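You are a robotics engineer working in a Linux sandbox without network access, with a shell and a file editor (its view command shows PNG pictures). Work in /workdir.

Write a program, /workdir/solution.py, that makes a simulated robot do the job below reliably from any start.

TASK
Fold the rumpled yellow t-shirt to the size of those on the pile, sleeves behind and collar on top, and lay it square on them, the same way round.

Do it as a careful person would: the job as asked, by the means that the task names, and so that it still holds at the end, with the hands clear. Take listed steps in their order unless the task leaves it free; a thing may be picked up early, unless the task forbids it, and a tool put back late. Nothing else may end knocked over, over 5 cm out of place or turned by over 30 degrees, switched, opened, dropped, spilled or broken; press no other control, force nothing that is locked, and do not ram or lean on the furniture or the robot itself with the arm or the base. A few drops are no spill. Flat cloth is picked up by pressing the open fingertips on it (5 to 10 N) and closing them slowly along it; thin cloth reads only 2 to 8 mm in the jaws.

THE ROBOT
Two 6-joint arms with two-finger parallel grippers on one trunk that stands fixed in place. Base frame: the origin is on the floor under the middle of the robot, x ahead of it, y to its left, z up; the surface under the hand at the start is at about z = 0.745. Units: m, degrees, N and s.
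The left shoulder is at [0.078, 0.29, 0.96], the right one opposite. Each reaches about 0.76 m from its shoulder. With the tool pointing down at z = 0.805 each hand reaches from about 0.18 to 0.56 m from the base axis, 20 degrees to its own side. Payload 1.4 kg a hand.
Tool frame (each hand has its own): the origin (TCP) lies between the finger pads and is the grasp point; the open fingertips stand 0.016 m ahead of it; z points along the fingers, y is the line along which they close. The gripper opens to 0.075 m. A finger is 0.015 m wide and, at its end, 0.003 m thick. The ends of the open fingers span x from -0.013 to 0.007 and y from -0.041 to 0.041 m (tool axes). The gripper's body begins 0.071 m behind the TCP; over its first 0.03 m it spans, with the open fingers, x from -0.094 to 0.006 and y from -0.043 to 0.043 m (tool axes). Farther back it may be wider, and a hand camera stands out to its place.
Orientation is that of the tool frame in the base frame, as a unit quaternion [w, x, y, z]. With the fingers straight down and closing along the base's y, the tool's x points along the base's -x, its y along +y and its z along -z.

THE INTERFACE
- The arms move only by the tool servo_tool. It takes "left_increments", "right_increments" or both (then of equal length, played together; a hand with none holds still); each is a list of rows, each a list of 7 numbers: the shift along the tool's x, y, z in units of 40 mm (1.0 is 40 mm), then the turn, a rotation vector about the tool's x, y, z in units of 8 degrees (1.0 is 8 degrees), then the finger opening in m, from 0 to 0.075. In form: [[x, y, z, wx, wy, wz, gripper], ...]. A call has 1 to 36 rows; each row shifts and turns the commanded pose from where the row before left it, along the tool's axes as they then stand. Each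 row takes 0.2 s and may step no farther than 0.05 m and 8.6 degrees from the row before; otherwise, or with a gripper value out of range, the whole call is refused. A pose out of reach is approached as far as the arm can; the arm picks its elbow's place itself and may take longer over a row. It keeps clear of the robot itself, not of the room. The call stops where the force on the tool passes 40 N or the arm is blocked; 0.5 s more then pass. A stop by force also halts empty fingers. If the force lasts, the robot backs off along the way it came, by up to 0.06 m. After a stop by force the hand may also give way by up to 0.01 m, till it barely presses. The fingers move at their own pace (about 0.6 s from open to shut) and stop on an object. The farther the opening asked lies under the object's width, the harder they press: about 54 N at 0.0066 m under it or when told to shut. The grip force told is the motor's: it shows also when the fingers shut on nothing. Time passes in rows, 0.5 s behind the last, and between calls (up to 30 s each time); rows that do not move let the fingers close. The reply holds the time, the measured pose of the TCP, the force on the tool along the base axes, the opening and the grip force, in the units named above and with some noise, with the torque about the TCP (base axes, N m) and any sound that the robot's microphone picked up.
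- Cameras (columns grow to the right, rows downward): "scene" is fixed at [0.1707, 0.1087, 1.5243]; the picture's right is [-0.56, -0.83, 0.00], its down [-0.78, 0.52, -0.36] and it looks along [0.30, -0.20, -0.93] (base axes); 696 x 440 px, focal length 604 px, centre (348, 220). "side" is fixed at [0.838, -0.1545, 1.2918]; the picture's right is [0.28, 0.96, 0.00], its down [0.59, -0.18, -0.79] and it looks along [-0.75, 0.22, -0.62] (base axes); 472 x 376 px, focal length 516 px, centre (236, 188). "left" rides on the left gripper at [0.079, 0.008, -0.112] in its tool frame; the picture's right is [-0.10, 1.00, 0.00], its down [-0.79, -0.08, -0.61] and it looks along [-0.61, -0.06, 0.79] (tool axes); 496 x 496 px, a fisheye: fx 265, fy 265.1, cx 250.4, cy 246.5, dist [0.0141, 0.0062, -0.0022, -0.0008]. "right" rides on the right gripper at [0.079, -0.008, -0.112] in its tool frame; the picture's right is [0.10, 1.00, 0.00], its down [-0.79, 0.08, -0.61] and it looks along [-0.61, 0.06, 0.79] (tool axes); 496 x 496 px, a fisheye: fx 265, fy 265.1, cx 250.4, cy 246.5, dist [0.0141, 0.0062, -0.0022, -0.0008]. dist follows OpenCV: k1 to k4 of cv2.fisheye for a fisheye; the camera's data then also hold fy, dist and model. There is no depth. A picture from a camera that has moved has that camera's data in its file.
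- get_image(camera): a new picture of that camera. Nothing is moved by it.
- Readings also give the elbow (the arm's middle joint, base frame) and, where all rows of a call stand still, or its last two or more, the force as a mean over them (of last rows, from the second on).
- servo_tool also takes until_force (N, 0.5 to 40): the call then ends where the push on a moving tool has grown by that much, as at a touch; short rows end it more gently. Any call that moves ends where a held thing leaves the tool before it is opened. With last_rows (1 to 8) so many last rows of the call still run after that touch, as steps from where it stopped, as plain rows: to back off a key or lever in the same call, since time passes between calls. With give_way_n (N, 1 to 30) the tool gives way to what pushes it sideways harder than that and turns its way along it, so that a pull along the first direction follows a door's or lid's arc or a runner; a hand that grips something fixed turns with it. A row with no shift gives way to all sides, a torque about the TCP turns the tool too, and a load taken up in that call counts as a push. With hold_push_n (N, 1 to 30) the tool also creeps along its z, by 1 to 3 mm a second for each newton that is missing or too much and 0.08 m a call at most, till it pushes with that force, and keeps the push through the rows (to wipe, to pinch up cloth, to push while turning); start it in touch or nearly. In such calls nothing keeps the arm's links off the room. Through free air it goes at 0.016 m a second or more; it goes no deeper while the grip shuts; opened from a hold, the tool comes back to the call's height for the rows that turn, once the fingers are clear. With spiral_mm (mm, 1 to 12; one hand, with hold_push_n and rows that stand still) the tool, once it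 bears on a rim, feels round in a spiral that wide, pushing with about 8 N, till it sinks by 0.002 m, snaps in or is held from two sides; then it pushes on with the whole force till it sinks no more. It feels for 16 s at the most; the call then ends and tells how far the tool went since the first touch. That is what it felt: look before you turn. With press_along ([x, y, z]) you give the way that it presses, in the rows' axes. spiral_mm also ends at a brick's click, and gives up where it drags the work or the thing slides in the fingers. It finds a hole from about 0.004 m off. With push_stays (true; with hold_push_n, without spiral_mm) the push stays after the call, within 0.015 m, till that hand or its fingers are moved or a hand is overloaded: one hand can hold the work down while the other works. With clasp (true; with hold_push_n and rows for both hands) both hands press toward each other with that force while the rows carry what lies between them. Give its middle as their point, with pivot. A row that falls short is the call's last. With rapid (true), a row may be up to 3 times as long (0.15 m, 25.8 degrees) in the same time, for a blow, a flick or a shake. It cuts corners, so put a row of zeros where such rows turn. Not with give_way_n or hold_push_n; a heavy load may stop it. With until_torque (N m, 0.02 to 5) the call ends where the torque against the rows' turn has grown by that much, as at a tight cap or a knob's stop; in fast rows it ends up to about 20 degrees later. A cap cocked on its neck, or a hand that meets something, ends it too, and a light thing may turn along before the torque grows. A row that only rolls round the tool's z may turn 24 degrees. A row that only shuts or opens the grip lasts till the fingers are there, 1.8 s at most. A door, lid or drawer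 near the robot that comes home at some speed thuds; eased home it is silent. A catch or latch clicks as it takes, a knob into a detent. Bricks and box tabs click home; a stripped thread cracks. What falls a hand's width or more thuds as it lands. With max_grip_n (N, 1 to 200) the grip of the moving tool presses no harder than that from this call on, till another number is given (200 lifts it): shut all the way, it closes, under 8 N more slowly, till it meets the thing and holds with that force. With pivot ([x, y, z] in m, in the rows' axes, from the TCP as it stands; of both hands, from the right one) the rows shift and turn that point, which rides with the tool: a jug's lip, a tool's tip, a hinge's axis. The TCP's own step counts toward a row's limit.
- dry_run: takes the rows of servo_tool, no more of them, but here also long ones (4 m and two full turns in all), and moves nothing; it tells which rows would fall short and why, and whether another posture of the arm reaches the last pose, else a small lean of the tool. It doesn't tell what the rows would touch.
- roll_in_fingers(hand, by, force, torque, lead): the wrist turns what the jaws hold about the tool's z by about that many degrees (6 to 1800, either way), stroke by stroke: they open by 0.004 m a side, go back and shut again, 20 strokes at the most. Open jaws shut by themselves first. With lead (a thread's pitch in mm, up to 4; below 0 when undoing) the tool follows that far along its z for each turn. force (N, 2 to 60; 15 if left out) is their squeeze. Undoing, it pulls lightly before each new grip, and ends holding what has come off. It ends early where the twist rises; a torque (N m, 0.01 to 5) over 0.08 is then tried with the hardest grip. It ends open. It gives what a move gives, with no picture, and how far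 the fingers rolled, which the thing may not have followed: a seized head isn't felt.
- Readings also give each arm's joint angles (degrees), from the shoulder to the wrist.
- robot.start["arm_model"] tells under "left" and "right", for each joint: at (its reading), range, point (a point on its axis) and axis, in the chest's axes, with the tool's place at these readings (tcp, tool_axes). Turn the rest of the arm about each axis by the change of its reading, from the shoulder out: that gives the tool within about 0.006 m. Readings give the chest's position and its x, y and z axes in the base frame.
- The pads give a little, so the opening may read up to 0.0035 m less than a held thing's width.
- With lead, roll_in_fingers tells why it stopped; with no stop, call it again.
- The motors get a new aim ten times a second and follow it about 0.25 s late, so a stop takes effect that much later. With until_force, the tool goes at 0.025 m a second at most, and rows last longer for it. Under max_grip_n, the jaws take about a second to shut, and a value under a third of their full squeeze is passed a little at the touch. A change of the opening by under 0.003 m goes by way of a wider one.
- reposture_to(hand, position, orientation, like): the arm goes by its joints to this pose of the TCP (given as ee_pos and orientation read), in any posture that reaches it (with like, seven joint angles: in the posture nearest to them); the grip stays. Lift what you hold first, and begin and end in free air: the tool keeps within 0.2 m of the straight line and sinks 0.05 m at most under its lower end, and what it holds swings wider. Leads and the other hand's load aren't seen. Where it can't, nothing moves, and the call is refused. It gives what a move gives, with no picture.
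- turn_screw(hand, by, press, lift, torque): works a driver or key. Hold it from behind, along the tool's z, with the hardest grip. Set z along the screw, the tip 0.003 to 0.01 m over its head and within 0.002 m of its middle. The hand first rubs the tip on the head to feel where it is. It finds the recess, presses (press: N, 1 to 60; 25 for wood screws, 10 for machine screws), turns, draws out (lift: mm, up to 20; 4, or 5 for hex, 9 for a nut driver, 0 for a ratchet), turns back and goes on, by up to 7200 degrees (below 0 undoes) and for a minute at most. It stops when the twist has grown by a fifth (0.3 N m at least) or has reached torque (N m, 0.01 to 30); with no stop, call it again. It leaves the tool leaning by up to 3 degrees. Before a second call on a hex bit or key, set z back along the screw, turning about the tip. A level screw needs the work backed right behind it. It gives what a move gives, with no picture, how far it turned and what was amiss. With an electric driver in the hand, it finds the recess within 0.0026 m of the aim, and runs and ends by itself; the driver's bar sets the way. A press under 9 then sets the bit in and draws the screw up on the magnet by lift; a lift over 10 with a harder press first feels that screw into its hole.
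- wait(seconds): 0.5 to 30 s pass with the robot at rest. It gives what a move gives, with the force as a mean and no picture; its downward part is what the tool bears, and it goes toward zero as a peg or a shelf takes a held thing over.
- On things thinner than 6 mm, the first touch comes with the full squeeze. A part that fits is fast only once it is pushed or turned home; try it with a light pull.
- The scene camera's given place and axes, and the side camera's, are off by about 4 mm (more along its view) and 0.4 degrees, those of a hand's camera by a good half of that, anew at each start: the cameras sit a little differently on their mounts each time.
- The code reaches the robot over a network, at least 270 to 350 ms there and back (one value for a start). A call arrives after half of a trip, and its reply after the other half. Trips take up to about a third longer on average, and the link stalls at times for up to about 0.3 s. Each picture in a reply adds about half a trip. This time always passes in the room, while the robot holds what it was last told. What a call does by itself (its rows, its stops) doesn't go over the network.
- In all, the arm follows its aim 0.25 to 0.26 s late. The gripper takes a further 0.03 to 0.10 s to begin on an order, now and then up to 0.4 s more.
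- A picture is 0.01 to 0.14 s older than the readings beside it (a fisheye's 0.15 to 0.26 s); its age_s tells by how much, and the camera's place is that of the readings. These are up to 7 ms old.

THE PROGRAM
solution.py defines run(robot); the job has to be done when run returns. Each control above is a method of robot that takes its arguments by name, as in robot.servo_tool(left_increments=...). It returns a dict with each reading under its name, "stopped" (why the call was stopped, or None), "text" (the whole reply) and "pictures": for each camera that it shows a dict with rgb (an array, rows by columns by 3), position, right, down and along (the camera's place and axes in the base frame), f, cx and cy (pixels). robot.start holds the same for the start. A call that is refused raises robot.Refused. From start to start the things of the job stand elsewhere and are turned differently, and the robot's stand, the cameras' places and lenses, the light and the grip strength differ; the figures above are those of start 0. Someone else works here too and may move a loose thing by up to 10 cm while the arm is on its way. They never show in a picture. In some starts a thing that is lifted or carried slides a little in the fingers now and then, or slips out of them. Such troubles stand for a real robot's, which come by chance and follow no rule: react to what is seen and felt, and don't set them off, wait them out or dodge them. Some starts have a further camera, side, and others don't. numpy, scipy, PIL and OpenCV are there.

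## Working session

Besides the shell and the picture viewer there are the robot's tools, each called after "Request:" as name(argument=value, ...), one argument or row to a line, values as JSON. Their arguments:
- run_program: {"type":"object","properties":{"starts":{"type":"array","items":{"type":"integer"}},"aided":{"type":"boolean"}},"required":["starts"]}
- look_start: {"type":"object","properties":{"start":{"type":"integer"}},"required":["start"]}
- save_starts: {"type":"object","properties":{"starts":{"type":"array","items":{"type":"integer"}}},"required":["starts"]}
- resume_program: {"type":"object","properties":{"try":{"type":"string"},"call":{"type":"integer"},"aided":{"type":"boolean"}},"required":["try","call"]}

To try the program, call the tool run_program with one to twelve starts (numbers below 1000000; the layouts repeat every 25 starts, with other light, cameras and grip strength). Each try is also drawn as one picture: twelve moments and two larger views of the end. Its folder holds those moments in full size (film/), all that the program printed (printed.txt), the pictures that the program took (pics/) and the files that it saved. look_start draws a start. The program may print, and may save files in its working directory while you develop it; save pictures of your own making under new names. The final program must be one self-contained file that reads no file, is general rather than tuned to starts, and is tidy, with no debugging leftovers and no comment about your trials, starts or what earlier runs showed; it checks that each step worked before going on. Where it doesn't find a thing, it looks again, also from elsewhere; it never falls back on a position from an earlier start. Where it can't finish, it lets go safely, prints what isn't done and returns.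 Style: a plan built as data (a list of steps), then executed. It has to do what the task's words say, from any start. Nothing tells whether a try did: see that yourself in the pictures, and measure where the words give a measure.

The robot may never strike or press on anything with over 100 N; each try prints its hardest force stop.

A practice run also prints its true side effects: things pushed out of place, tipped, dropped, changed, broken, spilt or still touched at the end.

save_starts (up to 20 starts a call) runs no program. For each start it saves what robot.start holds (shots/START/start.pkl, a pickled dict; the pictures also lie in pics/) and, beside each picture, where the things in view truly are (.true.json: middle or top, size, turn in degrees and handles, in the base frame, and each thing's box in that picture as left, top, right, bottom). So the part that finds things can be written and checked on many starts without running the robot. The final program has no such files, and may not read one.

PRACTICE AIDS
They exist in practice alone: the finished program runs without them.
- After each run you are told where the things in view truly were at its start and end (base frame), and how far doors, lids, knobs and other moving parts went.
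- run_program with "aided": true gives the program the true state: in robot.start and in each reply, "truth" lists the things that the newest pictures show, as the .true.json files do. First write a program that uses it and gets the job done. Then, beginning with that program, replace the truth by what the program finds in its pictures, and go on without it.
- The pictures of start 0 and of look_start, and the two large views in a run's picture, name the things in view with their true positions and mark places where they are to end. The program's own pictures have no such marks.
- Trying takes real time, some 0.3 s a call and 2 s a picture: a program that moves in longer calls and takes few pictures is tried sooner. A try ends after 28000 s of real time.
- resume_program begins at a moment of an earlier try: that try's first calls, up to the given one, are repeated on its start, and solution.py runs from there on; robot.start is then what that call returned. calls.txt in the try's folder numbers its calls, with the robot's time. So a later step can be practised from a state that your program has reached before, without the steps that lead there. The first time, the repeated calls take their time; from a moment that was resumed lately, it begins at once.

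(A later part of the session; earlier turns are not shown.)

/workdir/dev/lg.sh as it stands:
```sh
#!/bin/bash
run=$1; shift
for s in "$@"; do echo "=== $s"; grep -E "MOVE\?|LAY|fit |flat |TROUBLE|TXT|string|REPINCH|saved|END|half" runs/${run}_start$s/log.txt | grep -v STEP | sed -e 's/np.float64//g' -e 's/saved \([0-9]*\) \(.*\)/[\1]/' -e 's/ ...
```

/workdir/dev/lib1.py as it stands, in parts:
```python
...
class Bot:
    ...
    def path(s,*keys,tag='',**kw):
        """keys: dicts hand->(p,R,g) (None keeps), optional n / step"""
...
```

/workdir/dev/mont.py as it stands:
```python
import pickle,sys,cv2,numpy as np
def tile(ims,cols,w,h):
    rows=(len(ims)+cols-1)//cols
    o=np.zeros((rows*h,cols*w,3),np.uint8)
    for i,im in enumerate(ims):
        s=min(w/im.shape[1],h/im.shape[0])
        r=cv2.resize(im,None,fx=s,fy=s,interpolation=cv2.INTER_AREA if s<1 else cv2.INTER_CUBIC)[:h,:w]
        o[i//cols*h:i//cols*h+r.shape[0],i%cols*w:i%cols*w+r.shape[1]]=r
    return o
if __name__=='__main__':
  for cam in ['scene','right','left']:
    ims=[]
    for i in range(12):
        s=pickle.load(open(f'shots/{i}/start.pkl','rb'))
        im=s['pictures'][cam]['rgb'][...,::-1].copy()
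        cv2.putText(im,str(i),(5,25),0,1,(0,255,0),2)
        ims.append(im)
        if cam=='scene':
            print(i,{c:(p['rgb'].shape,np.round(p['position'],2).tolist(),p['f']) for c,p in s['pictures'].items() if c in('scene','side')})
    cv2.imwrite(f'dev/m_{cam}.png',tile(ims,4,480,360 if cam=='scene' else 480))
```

Request:
run_program(
  starts=[100,101,103,104,106,107],
  aided=true,
)

```text
start 100: the program ran to its end; ended at 398 s after 175 calls; force stops 0; side effects: none; picture: runs/027_start100/film.png
truly, at the start (base frame, m): small yellow t-shirt middle [0.385, 0.145, 0.779], its own corners (two of the hem, then the upper outer ends) [[0.317, 0.145, 0.747], [0.374, 0.146, 0.746], [0.415, 0.051, 0.746], [0.327, 0.227, 0.751]], the middle of its top edge [0.477, 0.139, 0.746], 21% lying open; folded red t-shirt middle [0.363, -0.279, 0.776], turned -106.0 degrees; folded blue t-shirt middle [0.361, -0.275, 0.755], turned -109.0 degrees
truly, at the end (base frame, m): small yellow t-shirt middle [0.42, 0.112, 0.754], its own corners (two of the hem, then the upper outer ends) [[0.649, 0.093, 0.764], [0.613, 0.02, 0.762], [0.349, 0.164, 0.782], [0.347, 0.146, 0.757]], the middle of its top edge [0.226, 0.168, 0.747], 49% lying open; folded red t-shirt middle [0.363, -0.279, 0.776], turned -106.0 degrees; folded blue t-shirt middle [0.361, -0.275, 0.755], turned -109.0 degrees
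A pinch was cut short: a pose was out of reach
Could not lay the shirt out flat, face down: a pose was out of reach. Trying again.
While letting go: a pose was out of reach
Could not fold the hem's corners in: a corner of the hem is not where it should be. Trying again.

start 101: the program ran to its end; ended at 365 s after 158 calls; force stops 1, the hardest at 40 N; side effects: none; picture: runs/027_start101/film.png
truly, at the start (base frame, m): small yellow t-shirt middle [0.386, 0.139, 0.779], its own corners (two of the hem, then the upper outer ends) [[0.377, 0.102, 0.747], [0.364, 0.159, 0.747], [0.374, 0.238, 0.746], [0.441, 0.103, 0.746]], the middle of its top edge [0.38, 0.17, 0.803], 19% lying open; folded red t-shirt middle [0.408, -0.277, 0.776], turned -73.0 degrees; folded blue t-shirt middle [0.406, -0.27, 0.755], turned -75.0 degrees
truly, at the end (base frame, m): small yellow t-shirt middle [0.443, 0.105, 0.751], its own corners (two of the hem, then the upper outer ends) [[0.605, -0.099, 0.747], [0.689, 0.15, 0.765], [0.344, 0.226, 0.765], [0.292, -0.07, 0.761]], the middle of its top edge [0.265, 0.18, 0.747], 76% lying open; folded red t-shirt middle [0.408, -0.277, 0.776], turned -73.0 degrees; folded blue t-shirt middle [0.406, -0.27, 0.755], turned -75.0 degrees
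A pinch was cut short: stopped in row 15 (right hand): the force on the tool passed its limit at 40 N (the readings are from after the stop); the commanded pose is now the measured one
Could not lay the shirt out flat, face down: a pose was out of reach. Trying again.
Could not lay the shirt out flat, face down: a pose was out of reach. Trying again.
While letting go: a pose was out of reach
Stopped, as the shirt did not come to lie flat in time. Not done: lay the shirt out flat, face down; fold the sleeves in; fold the hem's corners in; fold the hem up to the collar; look at the pile again; turn the shirt over onto the pile; check the result.

start 103: the program ran to its end; ended at 348 s after 146 calls; force stops 0; side effects: none; picture: runs/027_start103/film.png
truly, at the start (base frame, m): small yellow t-shirt middle [0.385, 0.145, 0.779], its own corners (two of the hem, then the upper outer ends) [[0.317, 0.146, 0.747], [0.373, 0.146, 0.746], [0.415, 0.051, 0.746], [0.327, 0.227, 0.751]], the middle of its top edge [0.477, 0.14, 0.746], 21% lying open; folded red t-shirt middle [0.36, -0.289, 0.776], turned -93.0 degrees; folded blue t-shirt middle [0.358, -0.289, 0.755], turned -96.0 degrees
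truly, at the end (base frame, m): small yellow t-shirt middle [0.37, 0.153, 0.751], its own corners (two of the hem, then the upper outer ends) [[0.574, 0.319, 0.747], [0.573, 0.005, 0.758], [0.271, -0.094, 0.746], [0.288, 0.337, 0.772]], the middle of its top edge [0.341, 0.148, 0.747], 74% lying open; folded red t-shirt middle [0.36, -0.289, 0.776], turned -93.0 degrees; folded blue t-shirt middle [0.358, -0.289, 0.755], turned -96.0 degrees
Stopped, as the shirt did not come to lie flat in time. Not done: lay the shirt out flat, face down; fold the sleeves in; fold the hem's corners in; fold the hem up to the collar; look at the pile again; turn the shirt over onto the pile; check the result.

start 104: the program ran to its end; ended at 299 s after 141 calls; force stops 0; side effects: none; picture: runs/027_start104/film.png
truly, at the start (base frame, m): small yellow t-shirt middle [0.386, 0.139, 0.779], its own corners (two of the hem, then the upper outer ends) [[0.377, 0.102, 0.747], [0.364, 0.159, 0.747], [0.374, 0.238, 0.746], [0.441, 0.103, 0.746]], the middle of its top edge [0.38, 0.17, 0.803], 19% lying open; folded red t-shirt middle [0.357, -0.272, 0.776], turned -85.0 degrees; folded blue t-shirt middle [0.357, -0.266, 0.755], turned -87.0 degrees
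truly, at the end (base frame, m): small yellow t-shirt middle [0.358, -0.282, 0.803], its own corners (two of the hem, then the upper outer ends) [[0.439, -0.192, 0.796], [0.448, -0.314, 0.792], [0.328, -0.297, 0.791], [0.39, -0.264, 0.798]], the middle of its top edge [0.442, -0.289, 0.798], 27% lying open; folded red t-shirt middle [0.357, -0.272, 0.776], turned -85.0 degrees; folded blue t-shirt middle [0.357, -0.266, 0.755], turned -87.0 degrees
A pinch was cut short: stopped in row 15 (right hand): the held thing left the tool; the commanded pose is now the measured one
The shirt lies folded on the pile.

start 106: the program ran to its end; ended at 255 s after 124 calls; force stops 0; side effects: none; picture: runs/027_start106/film.png
truly, at the start (base frame, m): small yellow t-shirt middle [0.375, 0.135, 0.779], its own corners (two of the hem, then the upper outer ends) [[0.443, 0.134, 0.747], [0.387, 0.134, 0.746], [0.345, 0.229, 0.746], [0.433, 0.053, 0.751]], the middle of its top edge [0.283, 0.14, 0.746], 21% lying open; folded red t-shirt middle [0.405, -0.286, 0.776], turned -84.0 degrees; folded blue t-shirt middle [0.405, -0.28, 0.755], turned -87.0 degrees
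truly, at the end (base frame, m): small yellow t-shirt middle [0.386, -0.306, 0.801], its own corners (two of the hem, then the upper outer ends) [[0.486, -0.229, 0.811], [0.519, -0.303, 0.8], [0.413, -0.336, 0.802], [0.283, -0.252, 0.784]], the middle of its top edge [0.426, -0.352, 0.824], 30% lying open; folded red t-shirt middle [0.405, -0.286, 0.776], turned -84.0 degrees; folded blue t-shirt middle [0.405, -0.28, 0.755], turned -87.0 degrees
The shirt lies folded on the pile.

start 107: the program ran to its end; ended at 354 s after 150 calls; force stops 0; side effects: none; picture: runs/027_start107/film.png
truly, at the start (base frame, m): small yellow t-shirt middle [0.374, 0.14, 0.779], its own corners (two of the hem, then the upper outer ends) [[0.383, 0.177, 0.747], [0.396, 0.12, 0.747], [0.386, 0.041, 0.746], [0.319, 0.177, 0.746]], the middle of its top edge [0.38, 0.109, 0.803], 19% lying open; folded red t-shirt middle [0.399, -0.279, 0.776], turned -104.0 degrees; folded blue t-shirt middle [0.398, -0.277, 0.755], turned -107.0 degrees
truly, at the end (base frame, m): small yellow t-shirt middle [0.387, 0.157, 0.751], its own corners (two of the hem, then the upper outer ends) [[0.595, 0.302, 0.747], [0.578, 0.013, 0.755], [0.3, -0.092, 0.752], [0.282, 0.384, 0.761]], the middle of its top edge [0.378, 0.154, 0.751], 73% lying open; folded red t-shirt middle [0.399, -0.279, 0.776], turned -104.0 degrees; folded blue t-shirt middle [0.398, -0.277, 0.755], turned -107.0 degrees
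A pinch was cut short: stopped in row 7 (left hand): the arm was blocked (arm near the other arm); the commanded pose is now the measured one
Stopped, as the shirt did not come to lie flat in time. Not done: lay the shirt out flat, face down; fold the sleeves in; fold the hem's corners in; fold the hem up to the collar; look at the pile again; turn the shirt over onto the pile; check the result.
```

```bash
cd /workdir; sed -i 's/REPINCH|saved|END|half"/REPINCH|saved|END|half|PKG|sleeve |chest|corner \\{"/' dev/lg.sh; W=170 dev/lg.sh 027 100 101 103 104 106 107 | sed -e 's/Package(frame=//; s/array//g' | cut -c1-420; SEL='*survey' SC=0.56 COLS=9 python3 dev/surv.py 027 100 101 103 104 106 107
```

```text
=== 100
[1]
[2] MOVE? string {left: [0.318, 0.254]}
[3] string 0.238 MOVE? string {left: [0.54, 0.336]}
[4] string 0.448 MOVE? ends {left: [0.316, 0.428], right: [0.39, -0.014]} LAY ends 0.452
[5] fit 0.91 0.105 -39 134 0.09 {(hem, 1): [0.275, 0.403], (cuff, 1): [0.578, 0.308], (cuff, -1): [0.289, -0.064]} 0 MOVE? cuffs {left: [0.578, 0.308], right: [0.289, -0.064]} LAY cuffs 0.469
[6] fit 0.92 0.106 180 272 0.07 {(hem, 1): [0.578, 0.03], (hem, -1): [0.585, 0.323], (cuff, 1): [0.287, -0.089], (cuff, -1): [0.265, 0.405]} 0 MOVE? away {left: [0.586, 0.323], right: [0.578, 0.03]} LAY away 0.301
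[7] [8]
[9] flat 0.911 0.984 0.944 0.14 ([0.223, 0.145]), head=(168.632)) 26 fit 0.94 0.14 169 0 1.0 {(hem, 1): [0.608, -0.093], (hem, -1): [0.683, 0.204], (cuff, 1): [0.301, -0.073], (cuff, -1): [0.386, 0.33]} 26 MOVE? aside {left: [0.683, 0.203], right: [0.607, -0.093]} LAY aside 0.303
[10] MOVE? away {left: [0.284, -0.015], right: [0.574, 0.016]} LAY away 0.271
[11] [12]
[13] flat 0.831 0.969 0.85 0.123 ([0.244, 0.141]), head=(168.890)) 0 fit 0.93 0.123 167 174 0.13 {(hem, 1): [0.634, -0.088], (cuff, 1): [0.314, -0.048]} 0 MOVE? side {left: [0.314, -0.048], right: [0.634, -0.088]} TXT [left hand out of reach, approached as far as the arm can: row 5 (row 5: the arm would meet the other arm; short by 0.009 m and 1.0 degrees)] REPINCH [left, right] TXT [left hand out of reach, approache
[14] flat 0.831 0.968 0.848 0.123 ([0.244 , 0.140]), head=(168.908)) 0 fit 0.93 0.123 166 174 0.13 {(hem, 1): [0.634, -0.088], (cuff, 1): [0.313, -0.048]} 0 MOVE? side {left: [0.313, -0.048], right: [0.634, -0.088]} MOVE? side {left: [0.634, -0.088], right: [0.313, -0.048]} MOVE? apex {left: [0.256, 0.202], right: [0.284, -0.04]} LAY apex 0.26
[15] flat 0.767 0.885 0.888 0.112 ([0.273, 0.193 ]), head=(162.611)) 0 fit 0.91 0.112 -1 352 0.09 {(hem, 1): [0.294, 0.249], (hem, -1): [0.287, 0.013], (cuff, -1): [0.6, -0.063]} 0 MOVE? side {left: [0.287, 0.013], right: [0.6, -0.063]} LAY side 0.319
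[16] flat 0.81 0.76 0.91 0.118 ([0.472, 0.362]), head=(82.983)) 0 fit 0.91 0.118 80 278 0.13 {(hem, 1): [0.279, -0.036], (hem, -1): [0.561, -0.089], (cuff, 1): [0.263, 0.282], (cuff, -1): [0.659, 0.183]} 0 MOVE? away {left: [0.561, -0.089], right: [0.279, -0.036]} LAY away 0.263
[17] [18]
[19] flat 0.931 0.981 0.952 0.138 ([0.221, 0.179]), head=(163.373)) 0 sleeve 0.181 sleeve 0.226
[20] chest 0.876 corner {left: ([-0.148, 0.375]), right: ([0.11 , 0.415])}
[21] TROUBLE a corner of the hem is not where it should be 
=== 101
[1]
[2] MOVE? string {left: [0.502, 0.176]} REPINCH [left]
[3] string 0.437 MOVE? ends {left: [0.316, 0.418], right: [0.466, 0.008]} TXT [stopped in row 15 (right hand): the force on the tool passed its limit at 40 N (the readings are from after the stop); the commanded pose is now the measured one] REPINCH [left, right] LAY ends 0.484
[4] fit 0.91 0.083 51 34 0.03 {(hem, -1): [0.269, -0.114], (cuff, -1): [0.538, 0.063]} 0 MOVE? side {left: [0.538, 0.063], right: [0.269, -0.114]} LAY side 0.343
[5] flat 0.879 0.95 0.857 0.129 ([0.529, 0.343]), head=(68.727)) 0 fit 0.91 0.129 69 11 0.14 {(hem, -1): [0.504, -0.089], (cuff, -1): [0.695, 0.136]} 0 MOVE? apex {left: [0.474, 0.352], right: [0.698, 0.144]} MOVE? apex {left: [0.698, 0.144], right: [0.488, -0.09]} LAY apex 0.323
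[6] flat 0.894 0.919 0.92 0.134 ([0.507, 0.348]), head=(74.737)) 21 fit 0.92 0.134 75 0 1.0 {(hem, 1): [0.264, -0.018], (hem, -1): [0.561, -0.092], (cuff, 1): [0.24, 0.311], (cuff, -1): [0.69, 0.146]} 21 MOVE? away {left: [0.264, -0.018], right: [0.562, -0.092]} LAY away 0.279 TXT [left hand out of reach, approached as far as the arm can: row 11 (row 11: joint 4 at its end (1 is at the shoulder); short by 0.01 m and 
[7] MOVE? string {left: [0.412, 0.34]}
[8] string 0.489 MOVE? ends {left: [0.28, 0.456], right: [0.498, 0.018]} LAY ends 0.5
[9] fit 0.89 0.076 140 299 -0.0 {(hem, 1): [0.29, -0.123], (hem, -1): [0.504, 0.111], (cuff, -1): [0.359, 0.325]} 5 MOVE? aside {left: [0.504, 0.11], right: [0.29, -0.123]} LAY aside 0.327
[10] MOVE? away {left: [0.272, 0.012], right: [0.566, 0.003]} LAY away 0.27
[11] [12]
[13] flat 0.78 0.863 0.832 0.114 ([0.266, 0.194]), head=(161.348)) 25 fit 0.95 0.114 160 186 0.1 {(hem, 1): [0.62, -0.08], (cuff, 1): [0.33, -0.055]} 25 MOVE? side {left: [0.33, -0.055], right: [0.62, -0.08]} REPINCH [right] TXT [left hand out of reach, approached as far as the arm can: row 2 (row 2: the arm would meet the other arm; short by 0.025 m and 0.0 degrees)] TROUBLE a pose was out of reach TXT [left hand ou
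[14] flat 0.786 0.932 0.821 0.116 ([0.253, 0.158]), head=(159.568)) 26 
=== 103
[1]
[2] MOVE? string {left: [0.318, 0.248]}
[3] string 0.342 MOVE? string {left: [0.52, 0.144]}
[4] string 0.434 MOVE? ends {left: [0.298, 0.446], right: [0.314, 0.012]} LAY ends 0.409
[5] fit 0.91 0.107 -35 132 0.09 {(hem, 1): [0.244, 0.405], (cuff, 1): [0.571, 0.333], (cuff, -1): [0.276, -0.06]} 0 MOVE? cuffs {left: [0.571, 0.333], right: [0.276, -0.06]} LAY cuffs 0.456
[6] flat 0.752 0.576 0.974 0.111 ([0.162, 0.154]), head=(-176.723)) 0 fit 0.96 0.111 -175 268 0.09 {(hem, 1): [0.588, 0.03], (hem, -1): [0.573, 0.328], (cuff, 1): [0.29, -0.095], (cuff, -1): [0.257, 0.401]} 0 MOVE? away {left: [0.573, 0.328], right: [0.587, 0.029]} LAY away 0.304
[7] [8]
[9] flat 0.916 0.982 0.939 0.143 ([0.224, 0.154]), head=(166.018)) 24 fit 0.95 0.143 166 0 1.0 {(hem, 1): [0.61, -0.103], (hem, -1): [0.676, 0.197], (cuff, 1): [0.321, -0.081], (cuff, -1): [0.431, 0.313]} 24 MOVE? aside {left: [0.675, 0.199], right: [0.61, -0.103]} LAY aside 0.305
[10] MOVE? away {left: [0.28, -0.005], right: [0.565, 0.012]} LAY away 0.284
[11] [12]
[13] fit 0.92 0.109 164 180 0.09 {(hem, 1): [0.627, -0.084], (cuff, 1): [0.335, -0.061]} 0 MOVE? side {left: [0.335, -0.061], right: [0.627, -0.084]} LAY side 0.387
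[14] flat 0.886 0.982 0.868 0.135 ([0.463, 0.364]), head=(83.078)) 0 fit 0.96 0.135 83 10 0.15 {(hem, -1): [0.556, -0.083], (cuff, -1): [0.692, 0.228]} 0 MOVE? apex {left: [0.394, 0.372], right: [0.694, 0.234]} MOVE? apex {left: [0.694, 0.234], right: [0.532, -0.086]} LAY apex 0.342
[15] flat 0.925 0.984 0.888 0.138 ([0.488, 0.366]), head=(74.546)) 22 fit 0.96 0.138 75 0 1.0 {(hem, 1): [0.267, -0.011], (hem, -1): [0.522, -0.078], (cuff, 1): [0.22, 0.311], (cuff, -1): [0.678, 0.163]} 22 MOVE? away {left: [0.267, -0.011], right: [0.521, -0.078]} LAY away 0.267
[16] [17]
[18] flat 0.899 0.985 0.863 0.133 ([0.237 , 0.129]), head=(170.842)) 0 fit 0.93 0.133 171 0 1.0 {(hem, 1): [0.626, -0.083], (hem, -1): [0.688, 0.192], (cuff, 1): [0.335, -0.12], (cuff, -1): [0.404, 0.339]} 0 MOVE? cuffs {left: [0.404, 0.339], right: [0.335, -0.12]} LAY cuffs 0.425
[19] flat 0.771 0.613 0.979 0.114 ([0.159, 0.142]), head=(-177.613)) 0 
=== 104
[1]
[2] MOVE? string {left: [0.486, 0.182]}
[3] string 0.435 MOVE? ends {left: [0.286, 0.42], right: [0.494, 0.038]} LAY ends 0.447
[4] MOVE? apex {left: [0.522, 0.108], right: [0.284, -0.056]} TXT [stopped in row 15 (right hand): the held thing left the tool; the commanded pose is now the measured one] REPINCH [left, right] LAY apex 0.249
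[5] flat 0.857 0.984 0.864 0.127 ([0.678, 0.115]), head=(-6.946)) 22 fit 0.93 0.127 -7 174 0.14 {(hem, 1): [0.272, 0.281], (cuff, 1): [0.582, 0.324]} 22 MOVE? side {left: [0.272, 0.281], right: [0.582, 0.324]} MOVE? apex {left: [0.594, 0.324], right: [0.686, 0.166]} MOVE? apex {left: [0.686, 0.166], right: [0.584, -0.056]} LAY apex 0.259
[6] flat 0.792 0.892 0.858 0.116 ([0.220, 0.229]), head=(165.047)) 0 fit 0.93 0.116 167 188 0.1 {(hem, 1): [0.588, 0.013], (hem, -1): [0.658, 0.254], (cuff, 1): [0.285, -0.006]} 0 MOVE? away {left: [0.655, 0.269], right: [0.586, 0.012]} LAY away 0.277
[7] [8]
[9] flat 0.904 0.98 0.953 0.135 ([0.231, 0.134]), head=(165.519)) 0 sleeve 0.2 sleeve 0.172
[10] chest 0.923 corner {left: ([-0.121, 0.401]), right: ([0.155, 0.371])}
[11] corner {left: ([-0.095, 0.407]), right: ([0.079, 0.405])} PKG ([0.243, 0.134]), head=(166.399)), width=(0.191), length=(0.422), share=(0.928), jut=(0.014)) half 0.067
[12] PKG ([0.259, 0.138]), head=(164.432)), width=(0.210), length=(0.222), share=(0.930), jut=(0.009))
[13] [14]
[15] [16]
[17] [18]
[19] [20]
[21] [22]
[23] [24]
[25] END [-0.109 0.092] [-0. 0.206] ([ 0.464, -0.267]), head=(6.645)), width=(0.194), length=(0.198), share=(0.876), jut=(0.011)) Frame(top=([ 0.464, - 
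=== 106
[1]
[2] MOVE? string {left: [0.288, 0.216]}
[3] string 0.334 MOVE? string {left: [0.504, 0.164]}
[4] string 0.438 MOVE? ends {left: [0.322, 0.44], right: [0.422, 0.014]} LAY ends 0.447
[5] fit 0.86 0.078 142 303 0.01 {(hem, 1): [0.3, -0.063], (hem, -1): [0.514, 0.161], (cuff, -1): [0.285, 0.397]} 0 MOVE? away {left: [0.514, 0.16], right: [0.298, -0.063]} LAY away 0.317
[6] [7]
[8] flat 0.873 0.972 0.961 0.132 ([0.244 , 0.146]), head=(166.478)) 0 sleeve 0.145 sleeve 0.181
[9] chest 0.882 corner {left: ([-0.15, 0.37]), right: ([0.157, 0.366])}
[10] corner {left: ([-0.107, 0.411]), right: ([0.077, 0.422])} PKG ([0.258, 0.134]), head=(170.371)), width=(0.175), length=(0.427), share=(0.942), jut=(0.010)) half 0.070
[11] PKG ([0.268, 0.130]), head=(171.521)), width=(0.191), length=(0.216), share=(0.957), jut=(0.004))
[12] [13]
[14] [15]
[16] [17]
[18] [19]
[20] [21]
[22] [23]
[24] END [-0.103 0.086] [-0.012 0.25 ] ([ 0.523, -0.264]), head=(14.508)), width=(0.178), length=(0.240), share=(0.876), jut=(0.022)) Frame(top=([ 0.515, 
=== 107
[1]
[2] MOVE? string {left: [0.474, 0.088]}
[3] string 0.353 MOVE? string {left: [0.366, 0.108]}
[4] string 0.448 MOVE? ends {left: [0.29, 0.45], right: [0.476, 0.042]} LAY ends 0.454
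[5] MOVE? apex {left: [0.484, 0.09], right: [0.262, -0.11]} LAY apex 0.304
[6] flat 0.815 0.895 0.879 0.12 ([0.690, 0.087]), head=(-9.623)) 0 fit 0.88 0.12 -12 214 0.15 {(hem, 1): [0.289, 0.301], (hem, -1): [0.286, 0.012], (cuff, 1): [0.627, 0.312]} 0 MOVE? aside {left: [0.285, 0.3], right: [0.294, -0.0]} LAY aside 0.314
[7] MOVE? away {left: [0.274, 0.012], right: [0.586, -0.01]} LAY away 0.291
[8] [9]
[10] flat 0.825 0.958 0.834 0.121 ([0.252 , 0.150]), head=(163.940)) 0 fit 0.93 0.121 162 178 0.12 {(hem, 1): [0.622, -0.098], (cuff, 1): [0.318, -0.068]} 0 MOVE? side {left: [0.318, -0.068], right: [0.622, -0.098]} TXT [left hand out of reach, approached as far as the arm can: row 7 (row 7: the arm would meet the other arm; short by 0.05 m and 2.0 degrees), right hand out of reac REPINCH [left, right] LAY side 0.389
[11] flat 0.927 0.982 0.928 0.141 ([0.495, 0.357]), head=(81.214)) 0 fit 0.97 0.141 81 9 0.16 {(hem, 1): [0.303, -0.048], (hem, -1): [0.576, -0.088], (cuff, -1): [0.718, 0.21]} 0 MOVE? away {left: [0.576, -0.088], right: [0.297, -0.045]} LAY ends 0.243
[12] flat 0.834 0.927 0.861 0.123 ([0.660, 0.190]), head=(6.526)) 25 fit 0.9 0.123 2 170 0.14 {(hem, 1): [0.264, 0.284], (cuff, 1): [0.47, 0.355]} 25 MOVE? side {left: [0.264, 0.284], right: [0.47, 0.355]} MOVE? apex {left: [0.56, 0.358], right: [0.654, 0.12]} MOVE? string {left: [0.264, 0.284]}
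[13] string 0.437 MOVE? ends {left: [0.326, 0.448], right: [0.502, 0.048]} LAY ends 0.475
[14] fit 0.92 0.095 -32 129 0.06 {(hem, 1): [0.263, 0.402], (cuff, 1): [0.528, 0.33], (cuff, -1): [0.285, -0.088]} 20 MOVE? cuffs {left: [0.528, 0.33], right: [0.285, -0.088]} LAY cuffs 0.477
[15] 
```

View /workdir/pics/v.jpg

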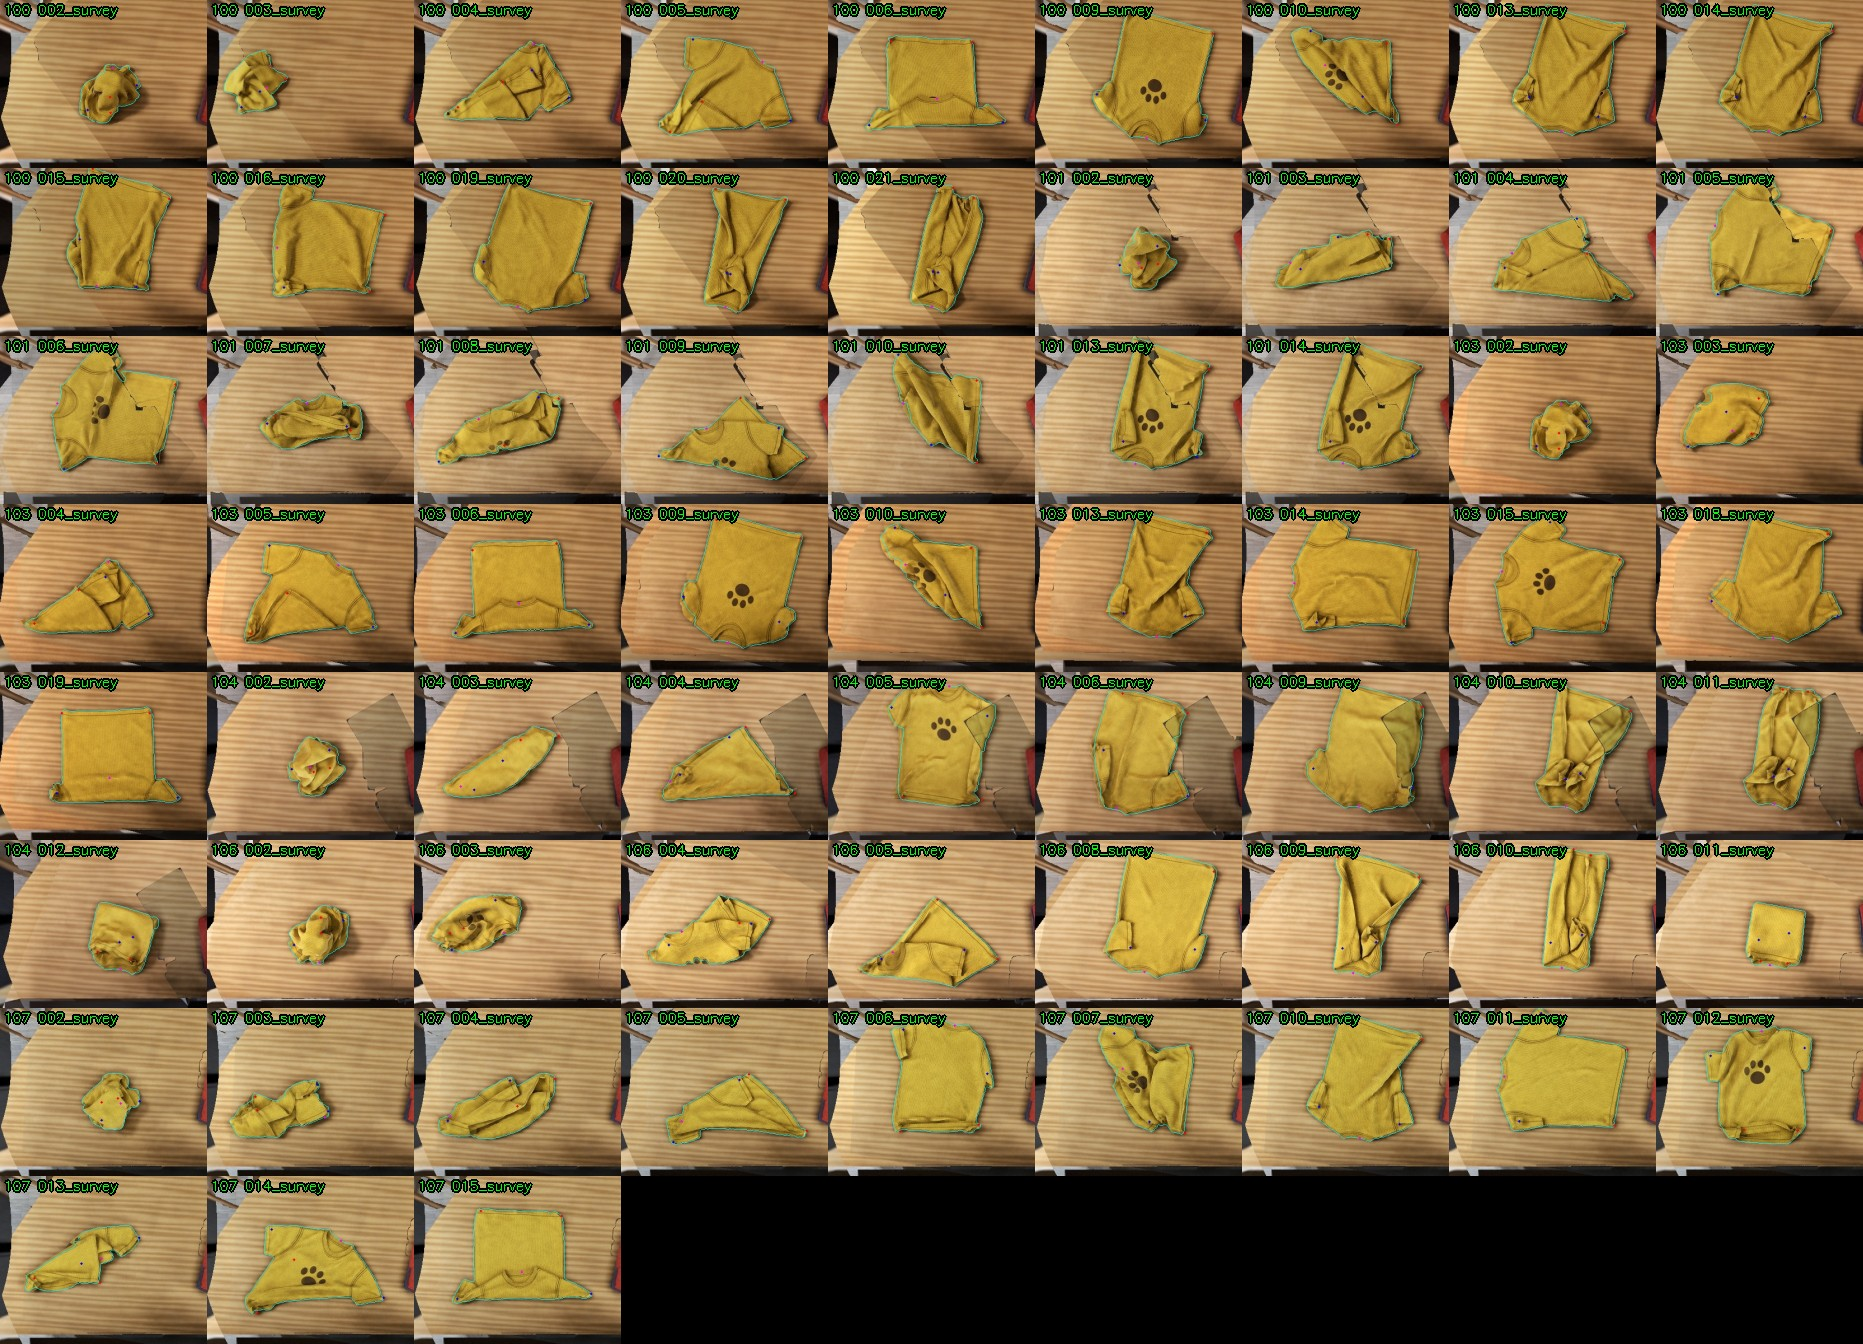

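```bash
cd /workdir; grep -A3 -h "hung_s[ci]" runs/027_*/log.txt | grep truth | uniq | cut -c1-170; grep -B3 -A3 "joint 4" runs/027_start101/log.txt | cut -c1-260; for s in 104 106; do sed -n '/STEP fold the hem up/,$p' runs/027_start$s/log.txt | grep -E "truth|n=|END" | cut -c1-200; done; python3 - <<'E'
import cv2,numpy as np,glob,sys
sys.path.insert(0,'/workdir/dev')
from mont import tile
ims=[]
for s in (104,106):
    for pat in ('*grip_left','*grip_right','*hang_side','*down_right','*down_side','*open_right','*open_side','*end_right'):
        f=glob.glob(f'/workdir/runs/027_start{s}/d{pat}.jpg')
        im=cv2.imread(f[-1]) if f else np.zeros((400,500,3),np.uint8)
        cv2.putText(im,f'{s} {pat}',(5,20),0,0.6,(0,255,0),2); ims.append(im)
cv2.imwrite('/workdir/pics/w.jpg',tile(ims,4,480,440))
E
```

```text
   truth [[0.194, -0.001, 1.252], [0.192, 0.289, 1.252], [0.21, 0.312, 0.897], [0.205, -0.013, 0.901]] neck [0.207, 0.137, 0.832] open 0.13 top 1.269
   truth [[0.187, 0.275, 1.261], [0.201, 0.017, 1.243], [0.178, 0.035, 0.929], [0.142, 0.265, 0.933]] neck [0.205, 0.154, 0.845] open 0.14 top 1.263
   truth [[0.217, 0.27, 1.262], [0.193, 0.013, 1.252], [0.166, -0.002, 0.9], [0.189, 0.333, 0.941]] neck [0.169, 0.181, 0.845] open 0.14 top 1.262
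   truth [[0.204, 0.017, 1.251], [0.187, 0.279, 1.269], [0.172, 0.249, 0.929], [0.192, 0.01, 0.92]] neck [0.224, 0.178, 0.854] open 0.12 top 1.274
   truth [[0.201, -0.004, 1.257], [0.199, 0.29, 1.253], [0.196, 0.319, 0.915], [0.223, -0.012, 0.908]] neck [0.213, 0.161, 0.842] open 0.12 top 1.284
   truth [[0.209, 0.276, 1.263], [0.205, 0.024, 1.255], [0.173, 0.021, 0.939], [0.183, 0.273, 0.917]] neck [0.22, 0.119, 0.843] open 0.15 top 1.276
   truth [[0.217, 0.275, 1.273], [0.207, 0.02, 1.249], [0.175, 0.024, 0.934], [0.166, 0.293, 0.916]] neck [0.191, 0.128, 0.845] open 0.12 top 1.273
   truth [[0.234, 0.269, 1.239], [0.203, 0.001, 1.253], [0.187, -0.043, 0.922], [0.219, 0.284, 0.905]] neck [0.186, 0.127, 0.856] open 0.16 top 1.274
   truth [[0.213, 0.298, 1.265], [0.205, -0.003, 1.247], [0.211, -0.029, 0.917], [0.148, 0.226, 0.935]] neck [0.196, 0.156, 0.858] open 0.12 top 1.271
   truth [[0.2, 0.28, 1.267], [0.209, -0.001, 1.246], [0.188, 0.008, 0.931], [0.183, 0.306, 0.93]] neck [0.207, 0.124, 0.855] open 0.12 top 1.275
   axes left [0.685 0.173] wanted [-45.] got -44 44
   axes right [ 0.62  -0.086] wanted [35.] got 37 32
#80 [953s cpu24.6 t=209.2] n=13 | l [0.208, 0.279, 1.261] e[12, -7, -3] F[1, -1, 0] w2.4 | r [0.203, 0.002, 1.258] e[1, 8, -4] F[1, 5, 4] w2.4
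   TXT ['left hand out of reach, approached as far as the arm can: row 11 (row 11: joint 4 at its end (1 is at the shoulder); short by 0.01 m and 2.0 degrees)']
TROUBLE a pose was out of reach
#81 reposture left [-1. -3. -0.]
#82 reposture right [0. 2. 1.]
#107 [1097s cpu28.4 t=238.0] n=2 | l [0.369, 0.367, 1.09] e[-1, -3, -10] F[0, -1, -2] w54.0 | r [0.373, -0.159, 1.096] e[3, 1, -4] F[0, 0, 0] w54.0
#109 [1118s cpu28.8 t=243.0] n=15 | l [0.656, 0.11, 0.77] e[21, -4, 27] F[6, 0, 3] w2.5 | r [0.614, -0.029, 0.767] e[16, 6, 21] F[5, 1, 3] w5.0
#110 [1159s cpu29.0 t=248.6] n=23 | l [0.29, 0.201, 0.854] e[-5, 1, -3] F[-1, 1, -4] w34.9 | r [0.259, 0.051, 0.85] e[0, -2, -8] F[4, 2, -2] w34.4
#111 [1163s cpu29.1 t=250.7] n=6 | l [0.368, 0.366, 1.099] e[-2, -4, -1] F[-3, -1, -3] w0.0 | r [0.366, -0.158, 1.099] e[-4, 2, -1] F[-3, -1, -3] w0.0
   truth [[0.322, 0.191, 0.76], [0.294, 0.075, 0.766], [0.374, 0.066, 0.772], [0.356, 0.114, 0.754]] neck [0.26, 0.109, 0.747] open 0.31 top 0.796
#115 [1174s cpu30.5 t=256.6] n=11 | l [0.368, 0.366, 1.099] e[-2, -4, -1] F[-2, -1, -3] w0.0 | r [0.382, -0.269, 1.098] e[2, 1, -2] F[3, 0, 2] w0.0
#117 [1180s cpu31.3 t=260.9] n=11 | l [0.368, 0.366, 1.1] e[-2, -4, 0] F[-2, -1, -3] w0.0 | r [0.381, -0.269, 1.099] e[1, 1, -1] F[2, 0, 2] w0.0
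#119 [1185s cpu31.9 t=264.2] n=2 | l [0.368, 0.366, 1.099] e[-2, -4, -1] F[-1, -1, -1] w75.0 | r [0.381, -0.269, 1.099] e[1, 1, -1] F[3, 1, 2] w75.0
#121 [1208s cpu32.1 t=268.6] n=15 | l [0.346, 0.192, 0.77] e[18, -6, 18] F[-6, 2, 15] w7.1 | r [0.288, 0.063, 0.768] e[7, 16, 19] F[-3, -3, 6] w6.3
   truth [[0.347, 0.19, 0.77], [0.293, 0.08, 0.774], [0.357, 0.073, 0.771], [0.345, 0.12, 0.755]] neck [0.285, 0.103, 0.778] open 0.25 top 0.788
#124 [1247s cpu32.3 t=272.7] n=11 | l [0.421, 0.174, 1.058] e[-1, 1, -6] F[-5, 1, -5] w6.7 | r [0.382, 0.021, 1.067] e[-2, -1, 4] F[-2, -3, -3] w6.1
   truth [[0.421, 0.17, 1.055], [0.388, 0.041, 1.075], [0.423, 0.058, 0.976], [0.406, 0.099, 1.019]] neck [0.381, 0.067, 1.072] open 0.09 top 1.081
#127 [1288s cpu32.4 t=277.9] n=16 | l [0.221, -0.201, 1.024] e[-2, 0, -8] F[2, -5, 2] w6.7 | r [0.234, -0.354, 1.034] e[2, -1, -1] F[2, 2, 1] w6.1
#128 [1321s cpu32.5 t=281.8] n=15 | l [0.394, -0.185, 0.826] e[-5, -1, 8] F[-7, 10, 2] w6.9 | r [0.412, -0.34, 0.823] e[-2, 0, 3] F[-7, 2, 1] w6.1
   truth [[0.389, -0.188, 0.821], [0.412, -0.318, 0.829], [0.328, -0.297, 0.791], [0.386, -0.262, 0.802]] neck [0.393, -0.3, 0.829] open 0.21 top 0.846
#131 [1348s cpu32.6 t=284.2] n=3 | l [0.425, -0.181, 0.821] e[-1, 0, 6] F[-10, 10, 0] w44.7 | r [0.44, -0.339, 0.82] e[-1, -3, 2] F[-4, 2, 0] w45.1
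   truth [[0.431, -0.191, 0.8], [0.447, -0.313, 0.796], [0.327, -0.297, 0.791], [0.387, -0.262, 0.8]] neck [0.432, -0.301, 0.807] open 0.27 top 0.846
#134 [1373s cpu32.7 t=287.1] n=5 | l [0.48, -0.172, 0.874] e[-1, 4, -12] F[-8, 6, -1] w44.7 | r [0.493, -0.334, 0.878] e[-3, -3, -11] F[0, -2, -2] w45.1
#135 [1383s cpu32.8 t=290.2] n=11 | l [0.365, 0.373, 1.1] e[-5, 3, 0] F[-3, 0, -3] w0.0 | r [0.382, -0.271, 1.101] e[2, -1, 1] F[-2, 1, -2] w0.0
#137 [1389s cpu33.4 t=294.4] n=11 | l [0.365, 0.373, 1.1] e[-5, 3, 0] F[-3, -1, -3] w0.0 | r [0.38, -0.269, 1.1] e[0, 1, 0] F[2, -1, 1] w0.0
   truth [[0.439, -0.192, 0.796], [0.448, -0.314, 0.792], [0.328, -0.297, 0.791], [0.39, -0.264, 0.798]] neck [0.442, -0.289, 0.798] open 0.27 top 0.837
#139 [1394s cpu34.1 t=297.9] n=7 | l [0.171, 0.469, 1.021] e[1, -1, 1] F[0, -2, -1] w0.0 | r [0.171, -0.469, 1.025] e[1, 1, 5] F[1, 1, 3] w0.0
   truth [[0.439, -0.192, 0.796], [0.448, -0.314, 0.792], [0.328, -0.297, 0.791], [0.39, -0.264, 0.798]] neck [0.442, -0.289, 0.798] open 0.27 top 0.837
END [-0.109  0.092] [-0.     0.206] Package(frame=Frame(top=array([ 0.46435686, -0.26702523]), head=np.float64(6.645802254673612)), width=np.float64(0.19411807900155156), length=np.float64(0.198109667
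#90 [882s cpu25.5 t=194.4] n=2 | l [0.37, 0.37, 1.095] e[0, 0, -5] F[-1, 0, -2] w54.0 | r [0.367, -0.161, 1.101] e[-3, -1, 1] F[-2, 0, -2] w54.0
#92 [901s cpu25.8 t=199.4] n=15 | l [0.671, 0.146, 0.761] e[16, -1, 18] F[5, 0, 2] w2.9 | r [0.647, -0.005, 0.764] e[15, 9, 21] F[5, 2, 1] w3.9
#93 [940s cpu26.0 t=205.1] n=23 | l [0.298, 0.208, 0.854] e[-6, 1, -3] F[-1, 1, -3] w34.6 | r [0.275, 0.047, 0.853] e[-3, -3, -5] F[0, -1, -4] w34.6
#94 [945s cpu26.1 t=207.1] n=6 | l [0.368, 0.371, 1.099] e[-2, 1, -1] F[-2, -1, -3] w0.0 | r [0.37, -0.161, 1.101] e[0, -1, 1] F[-4, -3, -6] w0.0
   truth [[0.287, 0.166, 0.755], [0.28, 0.072, 0.751], [0.386, 0.065, 0.76], [0.363, 0.174, 0.756]] neck [0.273, 0.133, 0.747] open 0.27 top 0.79
#98 [957s cpu27.8 t=213.3] n=11 | l [0.367, 0.371, 1.099] e[-3, 1, -1] F[-2, -1, -3] w0.0 | r [0.381, -0.27, 1.101] e[1, 0, 1] F[1, 0, 1] w0.0
#100 [963s cpu28.5 t=217.5] n=11 | l [0.368, 0.371, 1.1] e[-2, 1, 0] F[-2, -1, -2] w0.0 | r [0.38, -0.269, 1.099] e[0, 1, -1] F[3, 1, 2] w0.0
#102 [968s cpu29.2 t=220.4] n=2 | l [0.368, 0.371, 1.1] e[-2, 1, 0] F[-1, 0, -2] w75.0 | r [0.381, -0.269, 1.099] e[1, 1, -1] F[2, 0, 2] w75.0
#104 [994s cpu29.4 t=224.7] n=15 | l [0.323, 0.198, 0.76] e[3, -1, 7] F[-3, -2, 7] w3.8 | r [0.319, 0.059, 0.77] e[9, 18, 21] F[-4, -5, 7] w8.7
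   truth [[0.293, 0.163, 0.768], [0.317, 0.079, 0.764], [0.376, 0.068, 0.759], [0.355, 0.171, 0.755]] neck [0.28, 0.113, 0.749] open 0.23 top 0.801
#107 [1037s cpu29.6 t=228.5] n=10 | l [0.417, 0.186, 1.057] e[-2, 1, -6] F[-2, 0, -5] w3.8 | r [0.397, 0.03, 1.063] e[-3, 0, 0] F[-8, -5, -7] w8.6
   truth [[0.387, 0.148, 1.06], [0.394, 0.055, 1.059], [0.413, 0.06, 0.987], [0.37, 0.102, 0.774]] neck [0.371, 0.038, 1.02] open 0.11 top 1.091
#110 [1096s cpu29.8 t=233.8] n=17 | l [0.274, -0.217, 1.025] e[2, -1, -6] F[3, -4, 2] w3.8 | r [0.282, -0.369, 1.033] e[-2, 0, -2] F[1, 0, 1] w8.6
#111 [1145s cpu29.9 t=237.8] n=15 | l [0.446, -0.198, 0.823] e[-1, 0, 6] F[-10, 10, 1] w3.6 | r [0.464, -0.354, 0.823] e[-2, -1, 4] F[-8, 0, 0] w8.6
   truth [[0.424, -0.239, 0.837], [0.459, -0.328, 0.82], [0.413, -0.337, 0.801], [0.284, -0.252, 0.786]] neck [0.429, -0.347, 0.817] open 0.23 top 0.853
#114 [1169s cpu30.0 t=240.2] n=3 | l [0.474, -0.195, 0.821] e[0, -1, 7] F[-7, 7, 0] w45.4 | r [0.494, -0.352, 0.822] e[1, -2, 4] F[-9, 1, 1] w45.1
   truth [[0.478, -0.231, 0.821], [0.488, -0.307, 0.809], [0.413, -0.335, 0.801], [0.283, -0.252, 0.784]] neck [0.426, -0.346, 0.82] open 0.29 top 0.842
#117 [1192s cpu30.1 t=243.0] n=5 | l [0.526, -0.188, 0.867] e[-3, 0, -19] F[6, -6, -2] w45.4 | r [0.552, -0.344, 0.893] e[3, 0, 5] F[-12, 2, -3] w45.1
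#118 [1196s cpu30.2 t=246.3] n=12 | l [0.369, 0.367, 1.099] e[-1, -3, -1] F[-2, -1, -3] w0.0 | r [0.384, -0.269, 1.101] e[4, 1, 1] F[3, 0, 2] w0.0
#120 [1203s cpu30.7 t=250.2] n=11 | l [0.369, 0.367, 1.1] e[-1, -3, 0] F[-3, -2, -2] w0.0 | r [0.38, -0.269, 1.099] e[0, 1, -1] F[4, 1, 4] w0.0
   truth [[0.486, -0.229, 0.811], [0.519, -0.303, 0.8], [0.413, -0.336, 0.802], [0.283, -0.252, 0.784]] neck [0.426, -0.352, 0.824] open 0.3 top 0.843
#122 [1209s cpu31.5 t=253.8] n=7 | l [0.17, 0.471, 1.02] e[0, 1, 0] F[1, -2, 0] w0.0 | r [0.172, -0.469, 1.024] e[2, 1, 4] F[0, 0, 1] w0.0
   truth [[0.486, -0.229, 0.811], [0.519, -0.303, 0.8], [0.413, -0.336, 0.802], [0.283, -0.252, 0.784]] neck [0.426, -0.352, 0.824] open 0.3 top 0.843
END [-0.103  0.086] [-0.012  0.25 ] Package(frame=Frame(top=array([ 0.52384991, -0.26404656]), head=np.float64(14.508959450509707)), width=np.float64(0.1789115696198091), length=np.float64(0.240701411
```

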